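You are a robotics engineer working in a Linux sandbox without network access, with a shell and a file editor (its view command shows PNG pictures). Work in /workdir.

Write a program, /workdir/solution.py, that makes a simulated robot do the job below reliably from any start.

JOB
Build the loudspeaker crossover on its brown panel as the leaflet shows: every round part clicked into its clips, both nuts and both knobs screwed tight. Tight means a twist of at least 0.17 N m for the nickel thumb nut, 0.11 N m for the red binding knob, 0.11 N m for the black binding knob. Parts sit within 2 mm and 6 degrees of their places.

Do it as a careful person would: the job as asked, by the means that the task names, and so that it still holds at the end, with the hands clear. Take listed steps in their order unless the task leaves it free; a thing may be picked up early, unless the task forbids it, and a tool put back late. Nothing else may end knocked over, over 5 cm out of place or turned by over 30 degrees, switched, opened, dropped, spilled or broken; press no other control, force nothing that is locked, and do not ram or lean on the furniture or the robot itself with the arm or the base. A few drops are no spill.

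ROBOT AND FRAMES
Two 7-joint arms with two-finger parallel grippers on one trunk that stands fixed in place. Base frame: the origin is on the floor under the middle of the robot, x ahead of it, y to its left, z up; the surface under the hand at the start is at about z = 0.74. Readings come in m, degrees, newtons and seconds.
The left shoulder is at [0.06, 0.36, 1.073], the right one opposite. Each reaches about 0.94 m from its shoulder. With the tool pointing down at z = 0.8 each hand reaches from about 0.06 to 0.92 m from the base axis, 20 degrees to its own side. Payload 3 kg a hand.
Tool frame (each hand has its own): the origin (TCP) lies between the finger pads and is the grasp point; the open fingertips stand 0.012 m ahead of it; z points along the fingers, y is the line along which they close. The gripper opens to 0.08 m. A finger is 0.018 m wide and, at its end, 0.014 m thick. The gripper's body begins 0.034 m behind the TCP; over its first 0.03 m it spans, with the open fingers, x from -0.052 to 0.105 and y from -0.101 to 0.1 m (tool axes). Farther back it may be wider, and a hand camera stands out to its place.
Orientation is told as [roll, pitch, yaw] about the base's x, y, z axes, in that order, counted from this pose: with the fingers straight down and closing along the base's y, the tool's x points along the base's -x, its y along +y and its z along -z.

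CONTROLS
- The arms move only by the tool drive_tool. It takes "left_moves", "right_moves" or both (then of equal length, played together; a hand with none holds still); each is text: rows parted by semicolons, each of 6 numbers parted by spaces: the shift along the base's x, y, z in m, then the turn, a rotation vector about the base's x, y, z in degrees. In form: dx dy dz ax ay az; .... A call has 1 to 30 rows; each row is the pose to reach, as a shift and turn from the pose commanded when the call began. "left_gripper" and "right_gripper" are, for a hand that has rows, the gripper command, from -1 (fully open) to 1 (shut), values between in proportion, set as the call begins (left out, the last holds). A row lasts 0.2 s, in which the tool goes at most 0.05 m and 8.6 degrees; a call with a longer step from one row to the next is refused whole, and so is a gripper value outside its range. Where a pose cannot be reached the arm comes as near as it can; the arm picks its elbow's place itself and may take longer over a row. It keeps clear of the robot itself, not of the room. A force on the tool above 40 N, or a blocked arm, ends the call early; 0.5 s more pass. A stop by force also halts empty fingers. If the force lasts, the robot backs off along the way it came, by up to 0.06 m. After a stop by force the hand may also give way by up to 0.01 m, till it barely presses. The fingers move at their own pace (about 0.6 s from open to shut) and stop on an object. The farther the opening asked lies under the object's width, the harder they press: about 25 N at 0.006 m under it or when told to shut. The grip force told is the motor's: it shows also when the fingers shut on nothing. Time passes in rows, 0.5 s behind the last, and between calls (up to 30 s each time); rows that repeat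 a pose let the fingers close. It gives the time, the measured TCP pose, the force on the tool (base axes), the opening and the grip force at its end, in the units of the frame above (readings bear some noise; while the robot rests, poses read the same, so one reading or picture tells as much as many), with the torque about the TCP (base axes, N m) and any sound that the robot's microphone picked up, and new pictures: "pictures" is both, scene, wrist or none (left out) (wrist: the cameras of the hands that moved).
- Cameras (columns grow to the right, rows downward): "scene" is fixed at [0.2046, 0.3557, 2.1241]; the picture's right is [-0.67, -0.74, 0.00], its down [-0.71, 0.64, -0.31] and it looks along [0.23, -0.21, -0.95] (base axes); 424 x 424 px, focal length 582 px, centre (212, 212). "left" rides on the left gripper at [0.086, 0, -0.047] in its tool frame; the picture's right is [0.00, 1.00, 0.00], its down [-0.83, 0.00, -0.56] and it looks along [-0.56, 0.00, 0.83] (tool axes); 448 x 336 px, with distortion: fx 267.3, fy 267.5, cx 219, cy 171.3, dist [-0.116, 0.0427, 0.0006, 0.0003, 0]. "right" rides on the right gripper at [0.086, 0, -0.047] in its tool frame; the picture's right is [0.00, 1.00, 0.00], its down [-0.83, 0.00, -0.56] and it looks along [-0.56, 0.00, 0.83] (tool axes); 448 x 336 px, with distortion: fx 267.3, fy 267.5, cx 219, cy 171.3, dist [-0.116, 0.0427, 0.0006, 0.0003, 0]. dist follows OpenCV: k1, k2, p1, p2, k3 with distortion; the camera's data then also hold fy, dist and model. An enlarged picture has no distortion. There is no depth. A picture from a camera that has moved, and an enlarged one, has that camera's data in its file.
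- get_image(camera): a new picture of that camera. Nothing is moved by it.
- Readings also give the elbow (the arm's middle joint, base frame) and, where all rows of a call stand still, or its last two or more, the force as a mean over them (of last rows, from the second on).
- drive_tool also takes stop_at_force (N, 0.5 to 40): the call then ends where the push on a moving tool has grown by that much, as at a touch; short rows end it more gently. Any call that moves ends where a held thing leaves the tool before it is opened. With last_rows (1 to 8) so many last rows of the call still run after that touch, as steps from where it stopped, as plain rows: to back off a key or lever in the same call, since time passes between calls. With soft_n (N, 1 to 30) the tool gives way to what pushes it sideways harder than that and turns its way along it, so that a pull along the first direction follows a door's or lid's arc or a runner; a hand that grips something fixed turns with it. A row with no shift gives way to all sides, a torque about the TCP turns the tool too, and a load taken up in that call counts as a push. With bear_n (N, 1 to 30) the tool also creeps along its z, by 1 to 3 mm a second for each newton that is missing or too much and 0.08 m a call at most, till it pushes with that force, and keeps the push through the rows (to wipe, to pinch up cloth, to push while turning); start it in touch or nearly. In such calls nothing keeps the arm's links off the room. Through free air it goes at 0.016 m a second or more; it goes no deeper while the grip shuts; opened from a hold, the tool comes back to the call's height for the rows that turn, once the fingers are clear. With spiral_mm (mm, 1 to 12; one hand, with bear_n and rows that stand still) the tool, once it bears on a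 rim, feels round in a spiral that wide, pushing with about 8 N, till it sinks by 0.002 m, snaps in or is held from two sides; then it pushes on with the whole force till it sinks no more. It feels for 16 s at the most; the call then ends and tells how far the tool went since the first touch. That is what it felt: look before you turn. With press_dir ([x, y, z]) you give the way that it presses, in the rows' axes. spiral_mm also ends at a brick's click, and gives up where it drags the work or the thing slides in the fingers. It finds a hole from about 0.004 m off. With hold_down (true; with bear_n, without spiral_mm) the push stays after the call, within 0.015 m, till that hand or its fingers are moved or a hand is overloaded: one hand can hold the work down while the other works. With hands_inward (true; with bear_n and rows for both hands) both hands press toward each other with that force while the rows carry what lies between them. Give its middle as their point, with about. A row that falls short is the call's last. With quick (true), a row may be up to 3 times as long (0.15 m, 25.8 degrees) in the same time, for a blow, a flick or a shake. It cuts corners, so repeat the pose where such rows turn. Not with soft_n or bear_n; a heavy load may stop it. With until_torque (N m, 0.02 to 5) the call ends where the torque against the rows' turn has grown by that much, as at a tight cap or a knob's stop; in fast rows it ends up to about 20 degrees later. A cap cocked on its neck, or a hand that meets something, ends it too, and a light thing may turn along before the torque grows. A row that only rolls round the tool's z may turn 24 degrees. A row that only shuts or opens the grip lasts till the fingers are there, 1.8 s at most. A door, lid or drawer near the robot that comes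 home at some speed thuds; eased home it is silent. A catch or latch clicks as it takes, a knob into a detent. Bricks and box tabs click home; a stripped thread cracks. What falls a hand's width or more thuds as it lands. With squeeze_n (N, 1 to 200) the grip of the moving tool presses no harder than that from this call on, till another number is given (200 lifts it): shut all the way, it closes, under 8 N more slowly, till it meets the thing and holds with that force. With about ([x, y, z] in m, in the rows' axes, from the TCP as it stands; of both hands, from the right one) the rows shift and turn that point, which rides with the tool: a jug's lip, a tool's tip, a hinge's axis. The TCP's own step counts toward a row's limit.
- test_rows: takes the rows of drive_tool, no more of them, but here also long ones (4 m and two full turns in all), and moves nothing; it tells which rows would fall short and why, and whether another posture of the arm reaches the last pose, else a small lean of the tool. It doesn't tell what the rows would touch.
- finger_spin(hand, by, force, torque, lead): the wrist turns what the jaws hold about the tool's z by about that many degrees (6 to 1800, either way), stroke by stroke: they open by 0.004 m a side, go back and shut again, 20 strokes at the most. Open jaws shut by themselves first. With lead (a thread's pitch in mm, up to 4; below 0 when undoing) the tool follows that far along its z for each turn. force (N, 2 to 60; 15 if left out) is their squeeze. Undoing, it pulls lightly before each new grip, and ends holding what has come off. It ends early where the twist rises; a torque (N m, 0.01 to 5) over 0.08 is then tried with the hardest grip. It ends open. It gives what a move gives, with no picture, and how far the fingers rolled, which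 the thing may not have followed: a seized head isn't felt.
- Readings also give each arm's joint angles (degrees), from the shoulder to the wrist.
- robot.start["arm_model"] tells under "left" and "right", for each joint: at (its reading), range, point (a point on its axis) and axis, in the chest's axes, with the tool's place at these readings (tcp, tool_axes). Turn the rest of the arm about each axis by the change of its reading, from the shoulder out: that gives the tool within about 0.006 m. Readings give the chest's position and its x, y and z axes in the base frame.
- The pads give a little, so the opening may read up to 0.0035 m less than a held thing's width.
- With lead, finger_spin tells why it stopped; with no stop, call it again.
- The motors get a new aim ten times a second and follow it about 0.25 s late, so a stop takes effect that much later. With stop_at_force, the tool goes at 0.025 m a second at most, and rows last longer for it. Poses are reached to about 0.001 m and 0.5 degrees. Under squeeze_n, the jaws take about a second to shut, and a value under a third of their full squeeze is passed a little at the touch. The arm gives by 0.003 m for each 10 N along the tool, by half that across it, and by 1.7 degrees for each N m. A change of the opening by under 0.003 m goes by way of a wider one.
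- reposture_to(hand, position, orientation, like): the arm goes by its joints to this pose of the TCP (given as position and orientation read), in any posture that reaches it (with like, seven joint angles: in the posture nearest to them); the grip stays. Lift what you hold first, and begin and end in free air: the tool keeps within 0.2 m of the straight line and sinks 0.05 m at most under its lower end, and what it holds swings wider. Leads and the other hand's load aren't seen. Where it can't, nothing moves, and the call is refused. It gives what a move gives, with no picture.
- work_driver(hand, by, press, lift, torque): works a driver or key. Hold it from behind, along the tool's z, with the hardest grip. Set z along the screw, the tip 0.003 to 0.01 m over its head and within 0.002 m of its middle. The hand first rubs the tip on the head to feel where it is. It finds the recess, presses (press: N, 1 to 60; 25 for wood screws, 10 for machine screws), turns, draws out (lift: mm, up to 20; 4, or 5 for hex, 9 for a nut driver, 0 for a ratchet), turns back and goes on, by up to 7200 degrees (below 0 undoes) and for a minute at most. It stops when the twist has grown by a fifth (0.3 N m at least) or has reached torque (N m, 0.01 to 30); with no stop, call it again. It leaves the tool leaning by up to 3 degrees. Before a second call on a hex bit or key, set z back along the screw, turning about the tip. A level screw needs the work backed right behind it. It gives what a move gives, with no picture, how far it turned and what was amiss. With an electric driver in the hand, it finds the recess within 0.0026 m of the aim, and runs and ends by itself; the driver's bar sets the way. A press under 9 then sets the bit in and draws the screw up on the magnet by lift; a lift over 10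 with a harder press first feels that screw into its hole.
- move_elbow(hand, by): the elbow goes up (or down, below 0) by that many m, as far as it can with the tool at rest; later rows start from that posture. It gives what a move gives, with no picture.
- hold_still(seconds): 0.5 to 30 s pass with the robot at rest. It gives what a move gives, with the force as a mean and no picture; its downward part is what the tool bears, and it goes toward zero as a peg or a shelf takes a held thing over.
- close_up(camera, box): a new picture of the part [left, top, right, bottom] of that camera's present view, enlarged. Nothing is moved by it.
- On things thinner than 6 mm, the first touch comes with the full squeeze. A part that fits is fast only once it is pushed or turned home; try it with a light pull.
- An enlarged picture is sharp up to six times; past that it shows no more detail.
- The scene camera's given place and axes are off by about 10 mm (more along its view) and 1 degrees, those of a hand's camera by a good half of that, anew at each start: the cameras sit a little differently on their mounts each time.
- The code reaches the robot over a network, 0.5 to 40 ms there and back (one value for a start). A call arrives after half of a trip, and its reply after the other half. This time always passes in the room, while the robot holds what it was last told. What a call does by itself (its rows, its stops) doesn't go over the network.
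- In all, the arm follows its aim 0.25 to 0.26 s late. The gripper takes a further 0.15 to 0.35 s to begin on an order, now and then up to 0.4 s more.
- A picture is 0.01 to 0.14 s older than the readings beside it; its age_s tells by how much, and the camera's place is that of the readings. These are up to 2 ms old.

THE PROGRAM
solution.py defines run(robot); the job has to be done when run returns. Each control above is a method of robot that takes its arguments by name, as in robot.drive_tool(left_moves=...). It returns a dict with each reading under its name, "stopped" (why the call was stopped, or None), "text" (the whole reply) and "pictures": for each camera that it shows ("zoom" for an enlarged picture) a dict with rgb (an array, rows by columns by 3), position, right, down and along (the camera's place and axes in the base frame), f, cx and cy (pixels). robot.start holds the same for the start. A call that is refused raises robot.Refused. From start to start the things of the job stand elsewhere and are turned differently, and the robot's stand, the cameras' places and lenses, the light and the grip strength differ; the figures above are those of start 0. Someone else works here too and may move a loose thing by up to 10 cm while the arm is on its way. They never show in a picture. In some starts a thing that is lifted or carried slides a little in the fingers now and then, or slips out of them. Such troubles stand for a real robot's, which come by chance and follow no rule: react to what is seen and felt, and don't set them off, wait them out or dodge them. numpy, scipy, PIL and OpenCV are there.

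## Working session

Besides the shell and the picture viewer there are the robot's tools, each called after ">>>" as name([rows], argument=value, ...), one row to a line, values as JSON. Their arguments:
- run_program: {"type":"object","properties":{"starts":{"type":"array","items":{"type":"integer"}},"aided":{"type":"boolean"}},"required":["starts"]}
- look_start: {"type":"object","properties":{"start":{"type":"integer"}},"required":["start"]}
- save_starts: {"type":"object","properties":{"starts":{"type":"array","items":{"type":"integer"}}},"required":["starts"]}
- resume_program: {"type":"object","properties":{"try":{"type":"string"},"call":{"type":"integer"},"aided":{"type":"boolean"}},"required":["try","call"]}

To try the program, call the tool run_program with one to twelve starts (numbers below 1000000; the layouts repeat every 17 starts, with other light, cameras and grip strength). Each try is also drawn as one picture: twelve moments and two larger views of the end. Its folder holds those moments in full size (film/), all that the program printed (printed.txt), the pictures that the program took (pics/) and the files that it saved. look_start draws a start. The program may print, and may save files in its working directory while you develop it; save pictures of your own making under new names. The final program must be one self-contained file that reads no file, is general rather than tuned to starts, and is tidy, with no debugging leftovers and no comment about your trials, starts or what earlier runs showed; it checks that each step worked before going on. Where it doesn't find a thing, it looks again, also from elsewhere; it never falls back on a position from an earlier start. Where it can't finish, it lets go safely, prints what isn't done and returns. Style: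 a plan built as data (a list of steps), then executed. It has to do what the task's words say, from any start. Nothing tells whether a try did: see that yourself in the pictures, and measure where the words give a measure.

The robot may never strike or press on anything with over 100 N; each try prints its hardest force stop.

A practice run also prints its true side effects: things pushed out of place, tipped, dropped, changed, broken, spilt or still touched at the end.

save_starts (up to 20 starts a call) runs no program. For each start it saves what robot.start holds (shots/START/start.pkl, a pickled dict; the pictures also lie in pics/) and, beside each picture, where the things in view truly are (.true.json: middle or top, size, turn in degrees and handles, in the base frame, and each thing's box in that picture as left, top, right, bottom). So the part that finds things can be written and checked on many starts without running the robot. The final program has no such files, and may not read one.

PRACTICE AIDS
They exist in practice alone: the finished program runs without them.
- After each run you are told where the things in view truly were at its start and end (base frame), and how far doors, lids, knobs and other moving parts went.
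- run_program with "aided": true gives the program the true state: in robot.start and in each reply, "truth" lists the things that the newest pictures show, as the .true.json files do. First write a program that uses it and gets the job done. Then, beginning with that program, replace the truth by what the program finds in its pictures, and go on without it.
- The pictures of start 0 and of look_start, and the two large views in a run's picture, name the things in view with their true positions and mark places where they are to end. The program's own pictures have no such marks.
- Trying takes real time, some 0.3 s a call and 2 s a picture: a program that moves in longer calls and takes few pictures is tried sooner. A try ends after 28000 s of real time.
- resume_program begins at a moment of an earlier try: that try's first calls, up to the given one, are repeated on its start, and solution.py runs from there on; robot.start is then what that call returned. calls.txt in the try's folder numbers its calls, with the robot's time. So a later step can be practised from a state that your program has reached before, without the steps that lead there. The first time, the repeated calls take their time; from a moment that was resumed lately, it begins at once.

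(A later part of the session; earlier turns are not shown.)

```bash
cd /workdir && ls && ls runs | tail -20 && wc -l src/*.py
```

```text
__pycache__
dev
pics
runs
shots
solution.py
src
start0
v
016_start23
016_start24
016_start25
017_start26
017_start27
017_start28
017_start29
017_start30
017_start31
017_start32
017_start33
018_start13
019_start3
020_start3
021_start0
021_start12
021_start13
021_start16
021_start2
021_start9
  296 src/a_head.py
  206 src/b_arm.py
  249 src/c_parts.py
   47 src/c_plan.py
  282 src/d_table.py
  153 src/e_room.py
  446 src/f_bench.py
 1679 total
```

```bash
cd /workdir && cat src/a_head.py src/b_arm.py
```

```text
import copy
import math
from collections import Counter
from dataclasses import dataclass, replace

import cv2
import numpy as np
from scipy.linalg import block_diag
from scipy.ndimage import distance_transform_edt, gaussian_filter, grey_closing, map_coordinates
from scipy.spatial.transform import Rotation

MM = 0.001
AHEAD, LEFT, UP = np.eye(3)
TOOL_DOWN = np.diag([-1.0, 1.0, -1.0])
TABLE_Z = 0.74
TRAY_Z = 0.752
UNKNOWN_HEIGHT = 0.036
LEAFLET_SLOPE, LEAFLET_HEIGHT = 1.4, 0.27
FOUND, LEAST, SURE = 0.5, 0.5, 0.68
SQUEEZE, PITCH, ATTEMPTS = 30, 0.001, 8
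BARRED = 1000.0
WRIST_RISE, WRIST_OFFSET, WRIST_REACH = 0.207, 0.088, 0.715
PANEL_Z = 0.754
PANEL_COLOUR = np.array([-0.55, 0.26, -0.14])
CALIBRATION_VIEWS = [(0, 0.25, (0, 0, 0)), (75, 0.19, (0, 0, 0)), (0, 0.23, (14, -12, 0)), (0, 0.23, (0, 0, 70)),
                     (0, 0.23, (0, 0, -70)), (0, 0.23, (-14, -12, 0)), (-75, 0.19, (0, 0, 0))]
SURVEY_VIEWS = [(-0.19, 0.10, 0), (-0.19, 0.32, 0), (0.06, 0.32, 0), (0.06, 0.10, 0),
                (0.185, 0.10, 180), (0.185, 0.32, 180), (-0.05, 0.32, 180), (-0.05, 0.10, 180)]
SEARCH_VIEWS = [(-0.13, 0.07, 0), (-0.13, -0.07, 0), (0.12, 0.0, 180)]
SURVEY_Z = 0.96
PARKED = (0.33, 0.5, 1.02)
IN_HAND_BOX = (110, 170, 330, 335)
PANEL_SIZE = (170, 260, 14)
RINGS = [(46, 88, 29.45), (50, 8, 22.45), (56, -60, 12.9), (56, -106, 12.9)]
BARS = [(-15, 86, 13, 38, (200, 170, 30)), (-62, 86, 12, 40, (190, 115, 65)), (-10, 0, 10, 32, (170, 45, 50)),
        (-58, 0, 8, 28, (45, 80, 180)), (10, -86, 7, 34, (50, 110, 65)), (-27, -86, 7, 34, (50, 110, 65)),
        (-64, -86, 7, 28, (200, 200, 195))]


class Trouble(Exception):
    """A step did not work."""


def unit(v):
    v = np.asarray(v, float)
    return v / max(np.linalg.norm(v), 1e-12)


def turn(axis, degrees):
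    return Rotation.from_rotvec(unit(axis) * degrees, degrees=True).as_matrix()


def attitude(roll=0.0, pitch=0.0, yaw=0.0):
    return Rotation.from_euler('xyz', [roll, pitch, yaw], degrees=True).as_matrix() @ TOOL_DOWN


def leaning(pose):
    """The tool's axes in a pose [place, lean, yaw]: a yaw about the vertical, then a lean (a level rotation vector)."""
    return Rotation.from_rotvec(pose[3:6], degrees=True).as_matrix() @ attitude(yaw=pose[6])


def lean_and_yaw(axes):
    along = axes[..., 2]
    angle = np.arccos(np.clip(-along[..., 2:], -1, 1))
    lean = np.cross(-UP, along) / np.sinc(angle / np.pi)
    level = Rotation.from_rotvec(-lean).as_matrix() @ axes
    return np.degrees(lean), np.degrees(np.arctan2(-level[..., 0, 1], level[..., 1, 1]))


def turn_between(axes, other):
    return Rotation.from_matrix(other @ axes.T).as_rotvec(degrees=True)


def wrap(degrees):
    return (degrees + 180) % 360 - 180


def angle_between(a, b):
    return math.degrees(math.acos(np.clip(unit(a) @ unit(b), -1, 1)))


def robust_fit(misses, state, prior, slack, spread, rounds=8):
    """Least squares that heeds little the misses far over spread, and stays within about slack of the prior."""
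    for _ in range(rounds):
        now = misses(state)
        slopes = np.stack([(misses(state + 0.01 * nudge) - now) * 100 for nudge in np.diag(slack)], -1)
        weight = 1 / (spread ** 2 + now ** 2)
        step = np.linalg.solve(slopes.T @ (slopes * weight[:, None]) + np.eye(len(state)),
                               -slopes.T @ (weight * now) - (state - prior) / slack)
        state = state + step * slack
        if np.abs(step).max() < 1e-3:
            break
    return state


class View:
    """A picture with its camera; mount is the shift and turn of the camera from its told place."""

    def __init__(self, picture, mount=np.zeros(6)):
        self.rgb = picture['rgb']
        u, _, vt = np.linalg.svd(np.c_[picture['right'], picture['down'], picture['along']])
        self.told_axes, self.told_place = u @ vt, np.array(picture['position'], float)
        self.focal = np.array([picture['f'], picture.get('fy', picture['f'])])
        self.centre = np.array([picture['cx'], picture['cy']]) - 0.5
        self.dist = np.array(picture.get('dist', np.zeros(5)), float)
        self.size = np.array(self.rgb.shape[1::-1])
        self.remount(mount)

    def remount(self, mount):
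        self.axes = self.told_axes @ Rotation.from_rotvec(mount[3:]).as_matrix()
        self.place = self.told_place + self.told_axes @ mount[:3]
        return self

    def pixel(self, points):
        q = (np.asarray(points) - self.place) @ self.axes
        depth = np.maximum(q[..., 2], 1e-4)
        x, y = q[..., 0] / depth, q[..., 1] / depth
        if self.dist.any():
            k1, k2, p1, p2, k3 = self.dist
            r2 = np.minimum(x * x + y * y, 2.0)
            gain = 1 + r2 * (k1 + r2 * (k2 + r2 * k3))
            x, y = (x * gain + 2 * p1 * x * y + p2 * (r2 + 2 * x * x),
                    y * gain + p1 * (r2 + 2 * y * y) + 2 * p2 * x * y)
        return np.stack([x, y], -1) * self.focal + self.centre

    def sight(self, pixels):
        """Lines of sight in the camera's own axes."""
        flat = (np.asarray(pixels, float).reshape(-1, 2) - self.centre) / self.focal
        if self.dist.any() and len(flat):
            flat = cv2.undistortPointsIter(flat[:, None], np.eye(3), self.dist, None, None, (3, 30, 1e-10))[:, 0]
        return np.c_[flat, np.ones(len(flat))]

    def on_plane(self, sight, z):
        rays = sight @ self.axes.T
        return self.place + rays * ((z - self.place[2]) / rays[:, 2])[:, None]

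    def shows(self, pixels, margin=2):
        return ((pixels >= margin) & (pixels <= self.size - 1 - margin)).all(-1)

    def top_view(self, corner, shape, step, z):
        """The plane at height z as a map: rows run along x and columns along y from the corner."""
        x, y = np.meshgrid(corner[0] + step * np.arange(shape[0]), corner[1] + step * np.arange(shape[1]),
                           indexing='ij')
        pixels = self.pixel(np.stack([x, y, np.full_like(x, z)], -1)).astype(np.float32)
        image = cv2.remap(self.rgb, pixels[..., 0], pixels[..., 1], cv2.INTER_LINEAR)
        return image, self.shows(pixels)


def log_colour(rgb):
    """Brightness and two colour differences, on which a colour cast acts as a plain offset."""
    r, g, b = np.moveaxis(np.log(np.asarray(rgb, np.float32) + 8), -1, 0)
    return np.stack([(r + g + b) / 3, r - g, b - g], -1)


# ---------------------------------------------------------------- the panel

def panel_to_base(panel, points):
    """Points [ahead, left, up] in mm from the middle of the panel's face; panel is [x, y, z, yaw]."""
    return panel[:3] + (np.asarray(points, float) * MM) @ turn(UP, math.degrees(panel[3])).T


def base_to_panel(panel, points):
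    return (np.asarray(points) - panel[:3]) @ turn(UP, math.degrees(panel[3])) / MM


def printed_lines():
    """Points on the white outlines of the panel's print, and their normals."""
    points, normals = [], []
    for a, b, radius in RINGS:
        for t in np.linspace(0, 2 * np.pi, int(2 * radius), endpoint=False):
            points.append([a + radius * math.cos(t), b + radius * math.sin(t), 0])
            normals.append([math.cos(t), math.sin(t), 0])
    for a, b, width, length, _ in BARS[:-1]:
        for side in (-1, 1):
            for t in np.linspace(2 - length / 2, length / 2 - 2, 10):
                points.append([a + side * (width / 2 - 0.13), b + t, 0])
                normals.append([side, 0, 0])
            for t in np.linspace(1.5 - width / 2, width / 2 - 1.5, 4):
                points.append([a + t, b + side * (length / 2 - 0.1), 0])
                normals.append([0, side, 0])
    return np.array(points), np.array(normals, float)


LINE_POINTS, LINE_NORMALS = printed_lines()


def panel_sketch():
    """The panel from above at 1 mm a pixel, with some of the table round it."""
    sketch = np.full((321, 321, 3), (80, 115, 145), np.uint8)

    def box(a, b, width, length, colour):
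        cv2.rectangle(sketch, (round(160 + b - length / 2), round(160 + a - width / 2)),
                      (round(160 + b + length / 2), round(160 + a + width / 2)), colour, -1)

    box(0, 0, *PANEL_SIZE[:2], (92, 64, 55))
    for a, b, width, length, colour in BARS:
        box(a, b, width, length, colour)
        for side in (-1, 1):
            box(a, b + side * (length / 2 + 6), 2.2 * width, 8, (125, 128, 138))
    for (a, b, radius), colour in zip(RINGS[2:], [(170, 45, 50), (42, 45, 52)]):
        cv2.circle(sketch, (160 + b, 160 + a), round(radius), colour, -1)
    return sketch


def spot_panel(view):
    """Rough place of the panel in one picture: (match, [x, y, z, yaw], apparent scale)."""
    z = TABLE_Z + PANEL_SIZE[2] * MM
    sketch = cv2.GaussianBlur(panel_sketch(), (0, 0), 1)

    def best_match(corner, shape, step, yaws, scales):
        image, seen = view.top_view(corner, shape, step, z)
        image[~seen] = (80, 115, 145)
        image = cv2.GaussianBlur(log_colour(image) * np.float32([0.4, 1, 1]), (0, 0), 1)
        best = (-1.0,)
        for yaw in yaws:
            c, s = abs(math.cos(math.radians(yaw))), abs(math.sin(math.radians(yaw)))
            half = np.ceil(np.array([135 * c + 90 * s, 90 * c + 135 * s]) * MM / step).astype(int)
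            for scale in scales:
                warp = cv2.getRotationMatrix2D((160, 160), yaw, scale * MM / step)
                warp[:, 2] += half - 160
                model = cv2.warpAffine(sketch, warp, tuple(2 * half + 1), borderMode=cv2.BORDER_REPLICATE)
                model = cv2.GaussianBlur(log_colour(model) * np.float32([0.4, 1, 1]), (0, 0), 1)
                _, score, _, at = cv2.minMaxLoc(cv2.matchTemplate(image, model, cv2.TM_CCOEFF_NORMED))
                if score > best[0]:
                    best = (score, np.add(corner, (at + half)[::-1] * step), yaw, scale)
        return best

    _, middle, yaw, _ = best_match((0.15, -0.7), (220, 350), 4 * MM, np.arange(-180, 180, 5.0), [1.0])
    score, middle, yaw, scale = best_match(middle - 0.19, (254, 254), 1.5 * MM, yaw + np.arange(-4, 4.1, 1),
                                           np.arange(0.88, 1.13, 0.02))
    return score, np.r_[middle, z, math.radians(yaw)], scale


def find_lines(view, panel, reach):
    """Which points of the printed outlines the view shows within reach (mm), and their lines of sight."""
    light = gaussian_filter(view.rgb.min(2).astype(np.float32), 0.7)
    offsets = np.arange(-reach - 1, reach + 1, 0.1)
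    pixels = view.pixel(panel_to_base(panel, LINE_POINTS[:, None] + offsets[:, None] * LINE_NORMALS[:, None]))
    profile = map_coordinates(light, [pixels[..., 1], pixels[..., 0]], order=3)
    inner = profile[:, 8:-8]
    ridge = np.minimum(inner - profile[:, :-16], inner - profile[:, 16:])
    rows, peak = np.arange(len(ridge)), ridge.argmax(1)
    good = view.shows(pixels).all(1) & (ridge[rows, peak] > 10) & (peak > 1) & (peak < ridge.shape[1] - 2)
    crest = 2 * inner - profile[:, 5:-11] - profile[:, 11:-5]
    near = np.abs(np.arange(ridge.shape[1]) - peak[:, None]) <= 3
    peak = np.where(near, crest, -1e9).argmax(1).clip(1, ridge.shape[1] - 2)
    a, b, c = (crest[rows, peak + k] for k in (-1, 0, 1))
    offset = offsets[peak + 8] + 0.1 * np.clip(0.5 * (a - c) / (a - 2 * b + c - 1e-9), -1, 1)
    found = view.pixel(panel_to_base(panel, LINE_POINTS + offset[:, None] * LINE_NORMALS))
    return np.flatnonzero(good), view.sight(found[good])


def line_misses(view, panel, lines):
    which, sight = lines
    points = base_to_panel(panel, view.on_plane(sight, panel[2]))
    return ((points - LINE_POINTS[which]) * LINE_NORMALS[which]).sum(1)


def line_shift(views, panel, reach):
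    """The shift of the panel, up to reach (mm), that best lays its outlines on those in the views."""
    step, half = 0.5 * MM, 200 + 2 * reach
    ridges = np.zeros((2 * half + 1, 2 * (half + 100) + 1), np.float32)
    corner = panel[:2] - np.array([half, half + 100]) * step
    if abs(math.sin(panel[3])) > 0.1:
        ridges = np.zeros((2 * half + 241,) * 2, np.float32)
        corner = panel[:2] - (half + 120) * step
    for view in views:
        image, seen = view.top_view(corner, ridges.shape, step, panel[2])
        thin = cv2.morphologyEx(image.min(2), cv2.MORPH_TOPHAT, np.ones((4, 4), np.uint8))
        ridges = np.maximum(ridges, np.minimum(thin, 30) * seen)
    ridges = cv2.GaussianBlur(ridges, (0, 0), 1.5) - cv2.GaussianBlur(ridges, (0, 0), 6)
    at = np.rint((panel_to_base(panel, LINE_POINTS)[:, :2] - corner) / step).astype(int)
    score = sum(ridges[a - 2 * reach:a + 2 * reach + 1, b - 2 * reach:b + 2 * reach + 1] for a, b in at)
    return np.r_[(np.array(np.unravel_index(score.argmax(), score.shape)) - 2 * reach) * step, 0, 0]


def fit_lines(views, lines, prior, slack, state, spread):
    """Fits [panel, mount] to outlines that were found; returns it with the misses in mm."""
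    def misses(x):
        return np.concatenate([line_misses(view.remount(x[4:]), x[:4], found) for view, found in zip(views, lines)])

    state = robust_fit(misses, state, prior, slack, spread)
    return state, np.abs(misses(state))


def lock_on_panel(views, panel, mount, reach):
    """Finds the print in views from one place; returns the outlines found in each."""
    prior = np.r_[panel + line_shift(views, panel, reach), mount]
    slack = np.r_[0.01, 0.01, 0.005, 0.02, 1e-7 * np.ones(3), 0.01, 0.01, 1e-7]
    state = prior
    for width in (3, 1.5, 1):
        lines = [find_lines(view.remount(state[4:]), state[:4], width) for view in views]
        state, _ = fit_lines(views, lines, prior, slack, state, 0.2 * width)
    for view in views:
        view.remount(mount)
    return lines


# ---------------------------------------------------------------- the arms

class Arm:
    """One arm with its gripper and camera. The camera's told place is off by bias in the base frame, and by mount in
    its own axes; white is what it shows for a neutral grey."""

    def __init__(self, robot, side):
        self.robot, self.side = robot, side
        self.outward = 1 if side == 'left' else -1
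        self.mount, self.bias, self.white = np.zeros(6), np.zeros(3), np.zeros(3)
        self.shoulder = np.add(robot.start['chest position'], np.array(
            robot.start['arm_model'][side]['point'][0]) @ np.array(robot.start['chest axes']))
        self.lens = self.read(robot.start)['pictures'][side]
        view = View(self.lens)
        self.lens_place = self.axes.T @ (view.place - self.place)
        self.lens_axes = self.axes.T @ view.axes

    def read(self, reply):
        self.reply = reply
        self.place = np.array(reply[self.side + '_position'], float)
        self.axes = attitude(*reply[self.side + '_orientation'])
        self.force = np.array(reply[self.side + '_wrist_force'], float)
        self.width = reply[self.side + '_grip_width']
        self.joints = np.array(reply[self.side + '_joint angles'], float)
        return reply

    def drive(self, rows, opening=None, **options):
        options[self.side + '_moves'] = '; '.join(' '.join('%.5f' % v for v in row) for row in rows)
        if opening is not None:
            options[self.side + '_gripper'] = float(np.clip(1 - opening / 0.04, -1, 1))
        return self.read(self.robot.drive_tool(**options))

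    def shift(self, by, pace=0.04, rest=0, **options):
        """A straight move; pace is the length of a row, rest the number of rows that stand still at the end."""
        count = min(30 - rest, max(1, math.ceil(np.linalg.norm(by) / pace)))
        return self.drive([np.r_[by, 0, 0, 0] * min(1, (i + 1) / count) for i in range(count + rest)], **options)

    def bearing(self, places):
        """The yaw at which the wrist's last joint reads zero with the tool at these places."""
        return np.degrees(np.arctan2(places[..., 1] - self.shoulder[1], places[..., 0] - self.shoulder[0]))

    def wrist_turn(self, places, axes):
        """About what the wrist's last joint reads at these poses."""
        return wrap(self.outward * (lean_and_yaw(axes)[1] - self.bearing(places)) + 45) - 45

    def slack(self, places, axes):
        """How much farther from the shoulder the wrist could still go at these poses of the tool."""
        along = axes[..., 2]
        away = places - WRIST_RISE * along - self.shoulder
        rise = (away * along).sum(-1)
        out = np.sqrt((away ** 2).sum(-1) - rise ** 2)
        return WRIST_REACH - np.hypot(rise, out - WRIST_OFFSET)

    def strain(self, places, axes):
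        """A cost on poses near the end of the arm's reach or of the wrist's range."""
        away = (places - self.shoulder) * [1, 1, 0]
        distance = np.linalg.norm(away, axis=-1)
        forward = np.degrees(np.arctan2((axes[..., 2] * away).sum(-1) / distance, -axes[..., 2, 2]))
        slack, wrist = self.slack(places, axes), np.abs(self.wrist_turn(places, axes) + 45)
        barred = (slack < 0.012) | (wrist > 145) | (forward > np.maximum(15 + 100 * (distance - 0.5), 5))
        return BARRED * barred + 60 * np.maximum(0.04 - slack, 0) + (np.maximum(wrist - 70, 0) / 60) ** 2

    def within_reach(self, place, axes):
        """The place, drawn toward the shoulder as far as it takes to reach it."""
        lack = max(0.02 - self.slack(np.asarray(place), axes), 0)
        return place + 1.1 * lack * unit((self.shoulder - place) * [1, 1, 0])

    def way(self, place, axes, length, angle):
        """Poses [place, lean, yaw] from here to there, that turn the wrist the way round which its range allows."""
        lean, yaw = lean_and_yaw(self.axes)
        near = self.bearing(self.place) + self.outward * self.joints[6]
        start = np.r_[self.place, lean, near + wrap(yaw - near)]
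        end = np.r_[place, lean_and_yaw(axes)[0], self.bearing(place) + self.outward * self.wrist_turn(place, axes)]
        count = max(np.linalg.norm((end - start)[:3]) / length, np.linalg.norm((end - start)[3:]) / angle, 1)
        return np.linspace(start, end, math.ceil(count) + 1)

    def move(self, place, axes=None, brisk=False, **options):
        """A move through free air."""
        poses = self.way(np.asarray(place), self.axes if axes is None else axes, *((0.07, 18) if brisk else (0.04, 8)))
        batch = 9 if brisk and abs(poses[-1, 6] - poses[0, 6]) > 160 else 20
        for first in range(0, len(poses) - 1, batch):
            base, *ahead = poses[first:first + batch + 1]
            rows = [np.r_[pose[:3] - base[:3], turn_between(leaning(base), leaning(pose))] for pose in ahead]
            if brisk:
                rows, options['quick'] = rows + rows[-1:] * (first + batch + 1 >= len(poses)), True
            if self.drive(rows, **options)['stopped']:
                raise Trouble('the %s arm was stopped on its way' % self.side)

    def drift(self, place, axes):
        """The shift and turn to a pose nearby, less those that are too fine for the joints."""
        by = np.r_[place - self.place, turn_between(self.axes, axes)]
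        return by * (np.abs(by) > np.repeat([0.00035, 0.35], 3))

    def settle(self, place, axes, within=0.0005):
        """Brings the tool to a pose nearby as exactly as it goes."""
        for _ in range(5):
            by = self.drift(place, axes)
            if np.linalg.norm(np.cross(by[:3], axes[:, 2])) < within and np.abs(by * [1, 1, 1, 0, 0, 0]).max() < 0.002 \
                    and np.linalg.norm(by[3:]) < 0.7:
                return
            count = math.ceil(max(np.linalg.norm(by[:3]) / 0.01, np.linalg.norm(by[3:]) / 6))
            self.drive(np.linspace(0, by, count + 1)[1:])
        by = self.drift(place, axes)
        if np.linalg.norm(by[:3]) > 0.003 or np.linalg.norm(by[3:]) > 3:
            raise Trouble('the %s arm falls short of its aim' % self.side)

    def creep(self, place, axes, way, stride, pace, force):
        """Feels its way to a pose, putting its drift right after each stride. Tells whether it met something."""
        unloaded = self.force
        for _ in range(math.ceil((place - self.place) @ way / stride) + 1):
            left = (place - self.place) @ way
            if left < 0.0005:
                break
            by = 0.8 * self.drift(place - left * way, axes) + np.r_[min(left, stride) * way, 0, 0, 0]
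            count = math.ceil(max(np.linalg.norm(by[:3]) / pace, np.linalg.norm(by[3:]) / 4))
            reply = self.drive(np.linspace(0, by, count + 1)[1:], stop_at_force=force)
            if reply['stopped'] or (unloaded - self.force) @ way > force:
                return True
        return False

    def grip(self, opening, **options):
        self.drive([np.zeros(6)], opening, **options)

    def roll(self, degrees, sink=0.0, pace=22, **options):
        """Turns the tool about the vertical, sinking as it goes. Returns the turn that it made."""
        before, count = self.joints[6], math.ceil(abs(degrees) / pace)
        self.drive([np.array([0, 0, -sink, 0, 0, degrees]) * (i + 1) / count for i in range(count)], **options)
        return self.outward * (self.joints[6] - before)

    def roll_left(self, sense):
        """How far the wrist can still turn the tool anticlockwise (sense 1) or clockwise (-1), seen from above."""
        return 150 - sense * self.outward * (self.joints[6] + 45)

    def camera_at(self, place, axes):
        """The hand's camera, without a picture, as it stands at that pose of the tool."""
        right, down, along = (axes @ self.lens_axes).T
        return View(dict(self.lens, position=place + axes @ self.lens_place, right=right, down=down, along=along),
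                    self.mount)

    def facing(self, target, distance, axes, low=-0.1):
        """Where the tool goes for its camera to see the target from that distance; low shifts it in the picture."""
        return np.asarray(target) - distance * (axes @ self.lens_axes @ unit([0, low, 1])) - axes @ self.lens_place

    def view(self, picture):
        return View(dict(picture, position=picture['position'] - self.bias), self.mount)

    def picture(self):
        return self.view(self.robot.get_image(camera=self.side)['pictures'][self.side])

    def zoom(self, box):
        return self.view(self.robot.close_up(camera=self.side, box=[int(v) for v in box])['pictures']['zoom'])

    def zoom_on(self, target, radius):
        """An enlarged picture of what lies within radius of the target."""
        camera = self.camera_at(self.place, self.axes)
        half = np.clip(camera.focal[0] * radius / np.linalg.norm(target - camera.place), 28, 166) * np.array([4 / 3, 1])
        middle = np.clip(camera.pixel(target), half, camera.size - half)
        return self.zoom(np.r_[np.ceil(middle - half), np.floor(middle + half)])

    def tiles(self):
        """The camera's view above the fingers as four enlarged pictures."""
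        return [self.zoom([left, top, left + 200, top + 132]) for top in (0, 110) for left in (30, 218)]

    def sight(self):
        view, valid = joined(self.tiles())
        return Sight(view, self.white, valid)


def calibrate(arm, rough):
    """Looks at the panel from several sides, to learn how the camera sits and what it takes for white. Returns the
    panel's place, or None where the views do not agree."""
    slack = np.array([0.01, 0.01, 0.002, 0.02, 0.005, 0.005, 0.012, 0.01, 0.01, 0.01])
    views, lines, stations = [], [], []
    arm.bias, arm.mount = np.zeros(3), np.zeros(6)
    for aside, distance, lean in CALIBRATION_VIEWS:
        axes = attitude(*lean)
        arm.move(arm.within_reach(arm.facing(panel_to_base(rough, [0, aside, 0]), distance, axes), axes), axes, True)
        whole = arm.view(arm.drive([np.zeros(6)], pictures='wrist')['pictures'][arm.side])
        stations.append((whole.told_place - arm.place, arm.axes))
        if not views:
            _, rough, scale = spot_panel(whole)
            arm.mount = np.r_[whole.told_axes.T @ (rough[:3] - whole.place) * (1 - 1 / scale), 0, 0, 0]
            prior, state = np.r_[rough, np.zeros(6)], np.r_[rough, arm.mount]
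        tiles = arm.tiles()
        views, lines = views + tiles, lines + lock_on_panel(tiles, state[:4], arm.mount, 16)
        for spread in (3, 0.7, 0.15):
            state, misses = fit_lines(views, lines, prior, slack, state, spread)
        arm.mount = state[4:]

    start = np.r_[0, 0, 0, arm.lens_place]
    arm.bias, arm.lens_place = robust_fit(lambda x: np.concatenate([x[:3] + axes @ x[3:] - out for out, axes in stations]),
                                          start, start, np.repeat([0.001, 0.005], 3), 0.0003).reshape(2, 3)
    for view in views:
        view.told_place = view.told_place - arm.bias
    slack[2] = 0.00001
    for spread in (2, 0.5, 0.15):
        state, misses = fit_lines(views, lines, prior, slack, state, spread)
    arm.mount = state[4:]
    log('calibrated', arm.side, np.round(state * 1000, 1), len(misses), round(np.mean(misses < 0.3), 2), (arm.bias * 1000).round(1), (arm.lens_place * 1000).round(1))  #DEV
    if len(misses) < 600 or np.mean(misses < 0.3) < 0.65:
        return None
    maps = [view.top_view(state[:2] - [0.07, 0.115], (70, 115), 2 * MM, state[2]) for view in views[:8]]
    arm.white = np.median(np.vstack([log_colour(image)[seen] for image, seen in maps]), 0) - PANEL_COLOUR
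    return np.r_[state[:2], PANEL_Z, state[3]]
```

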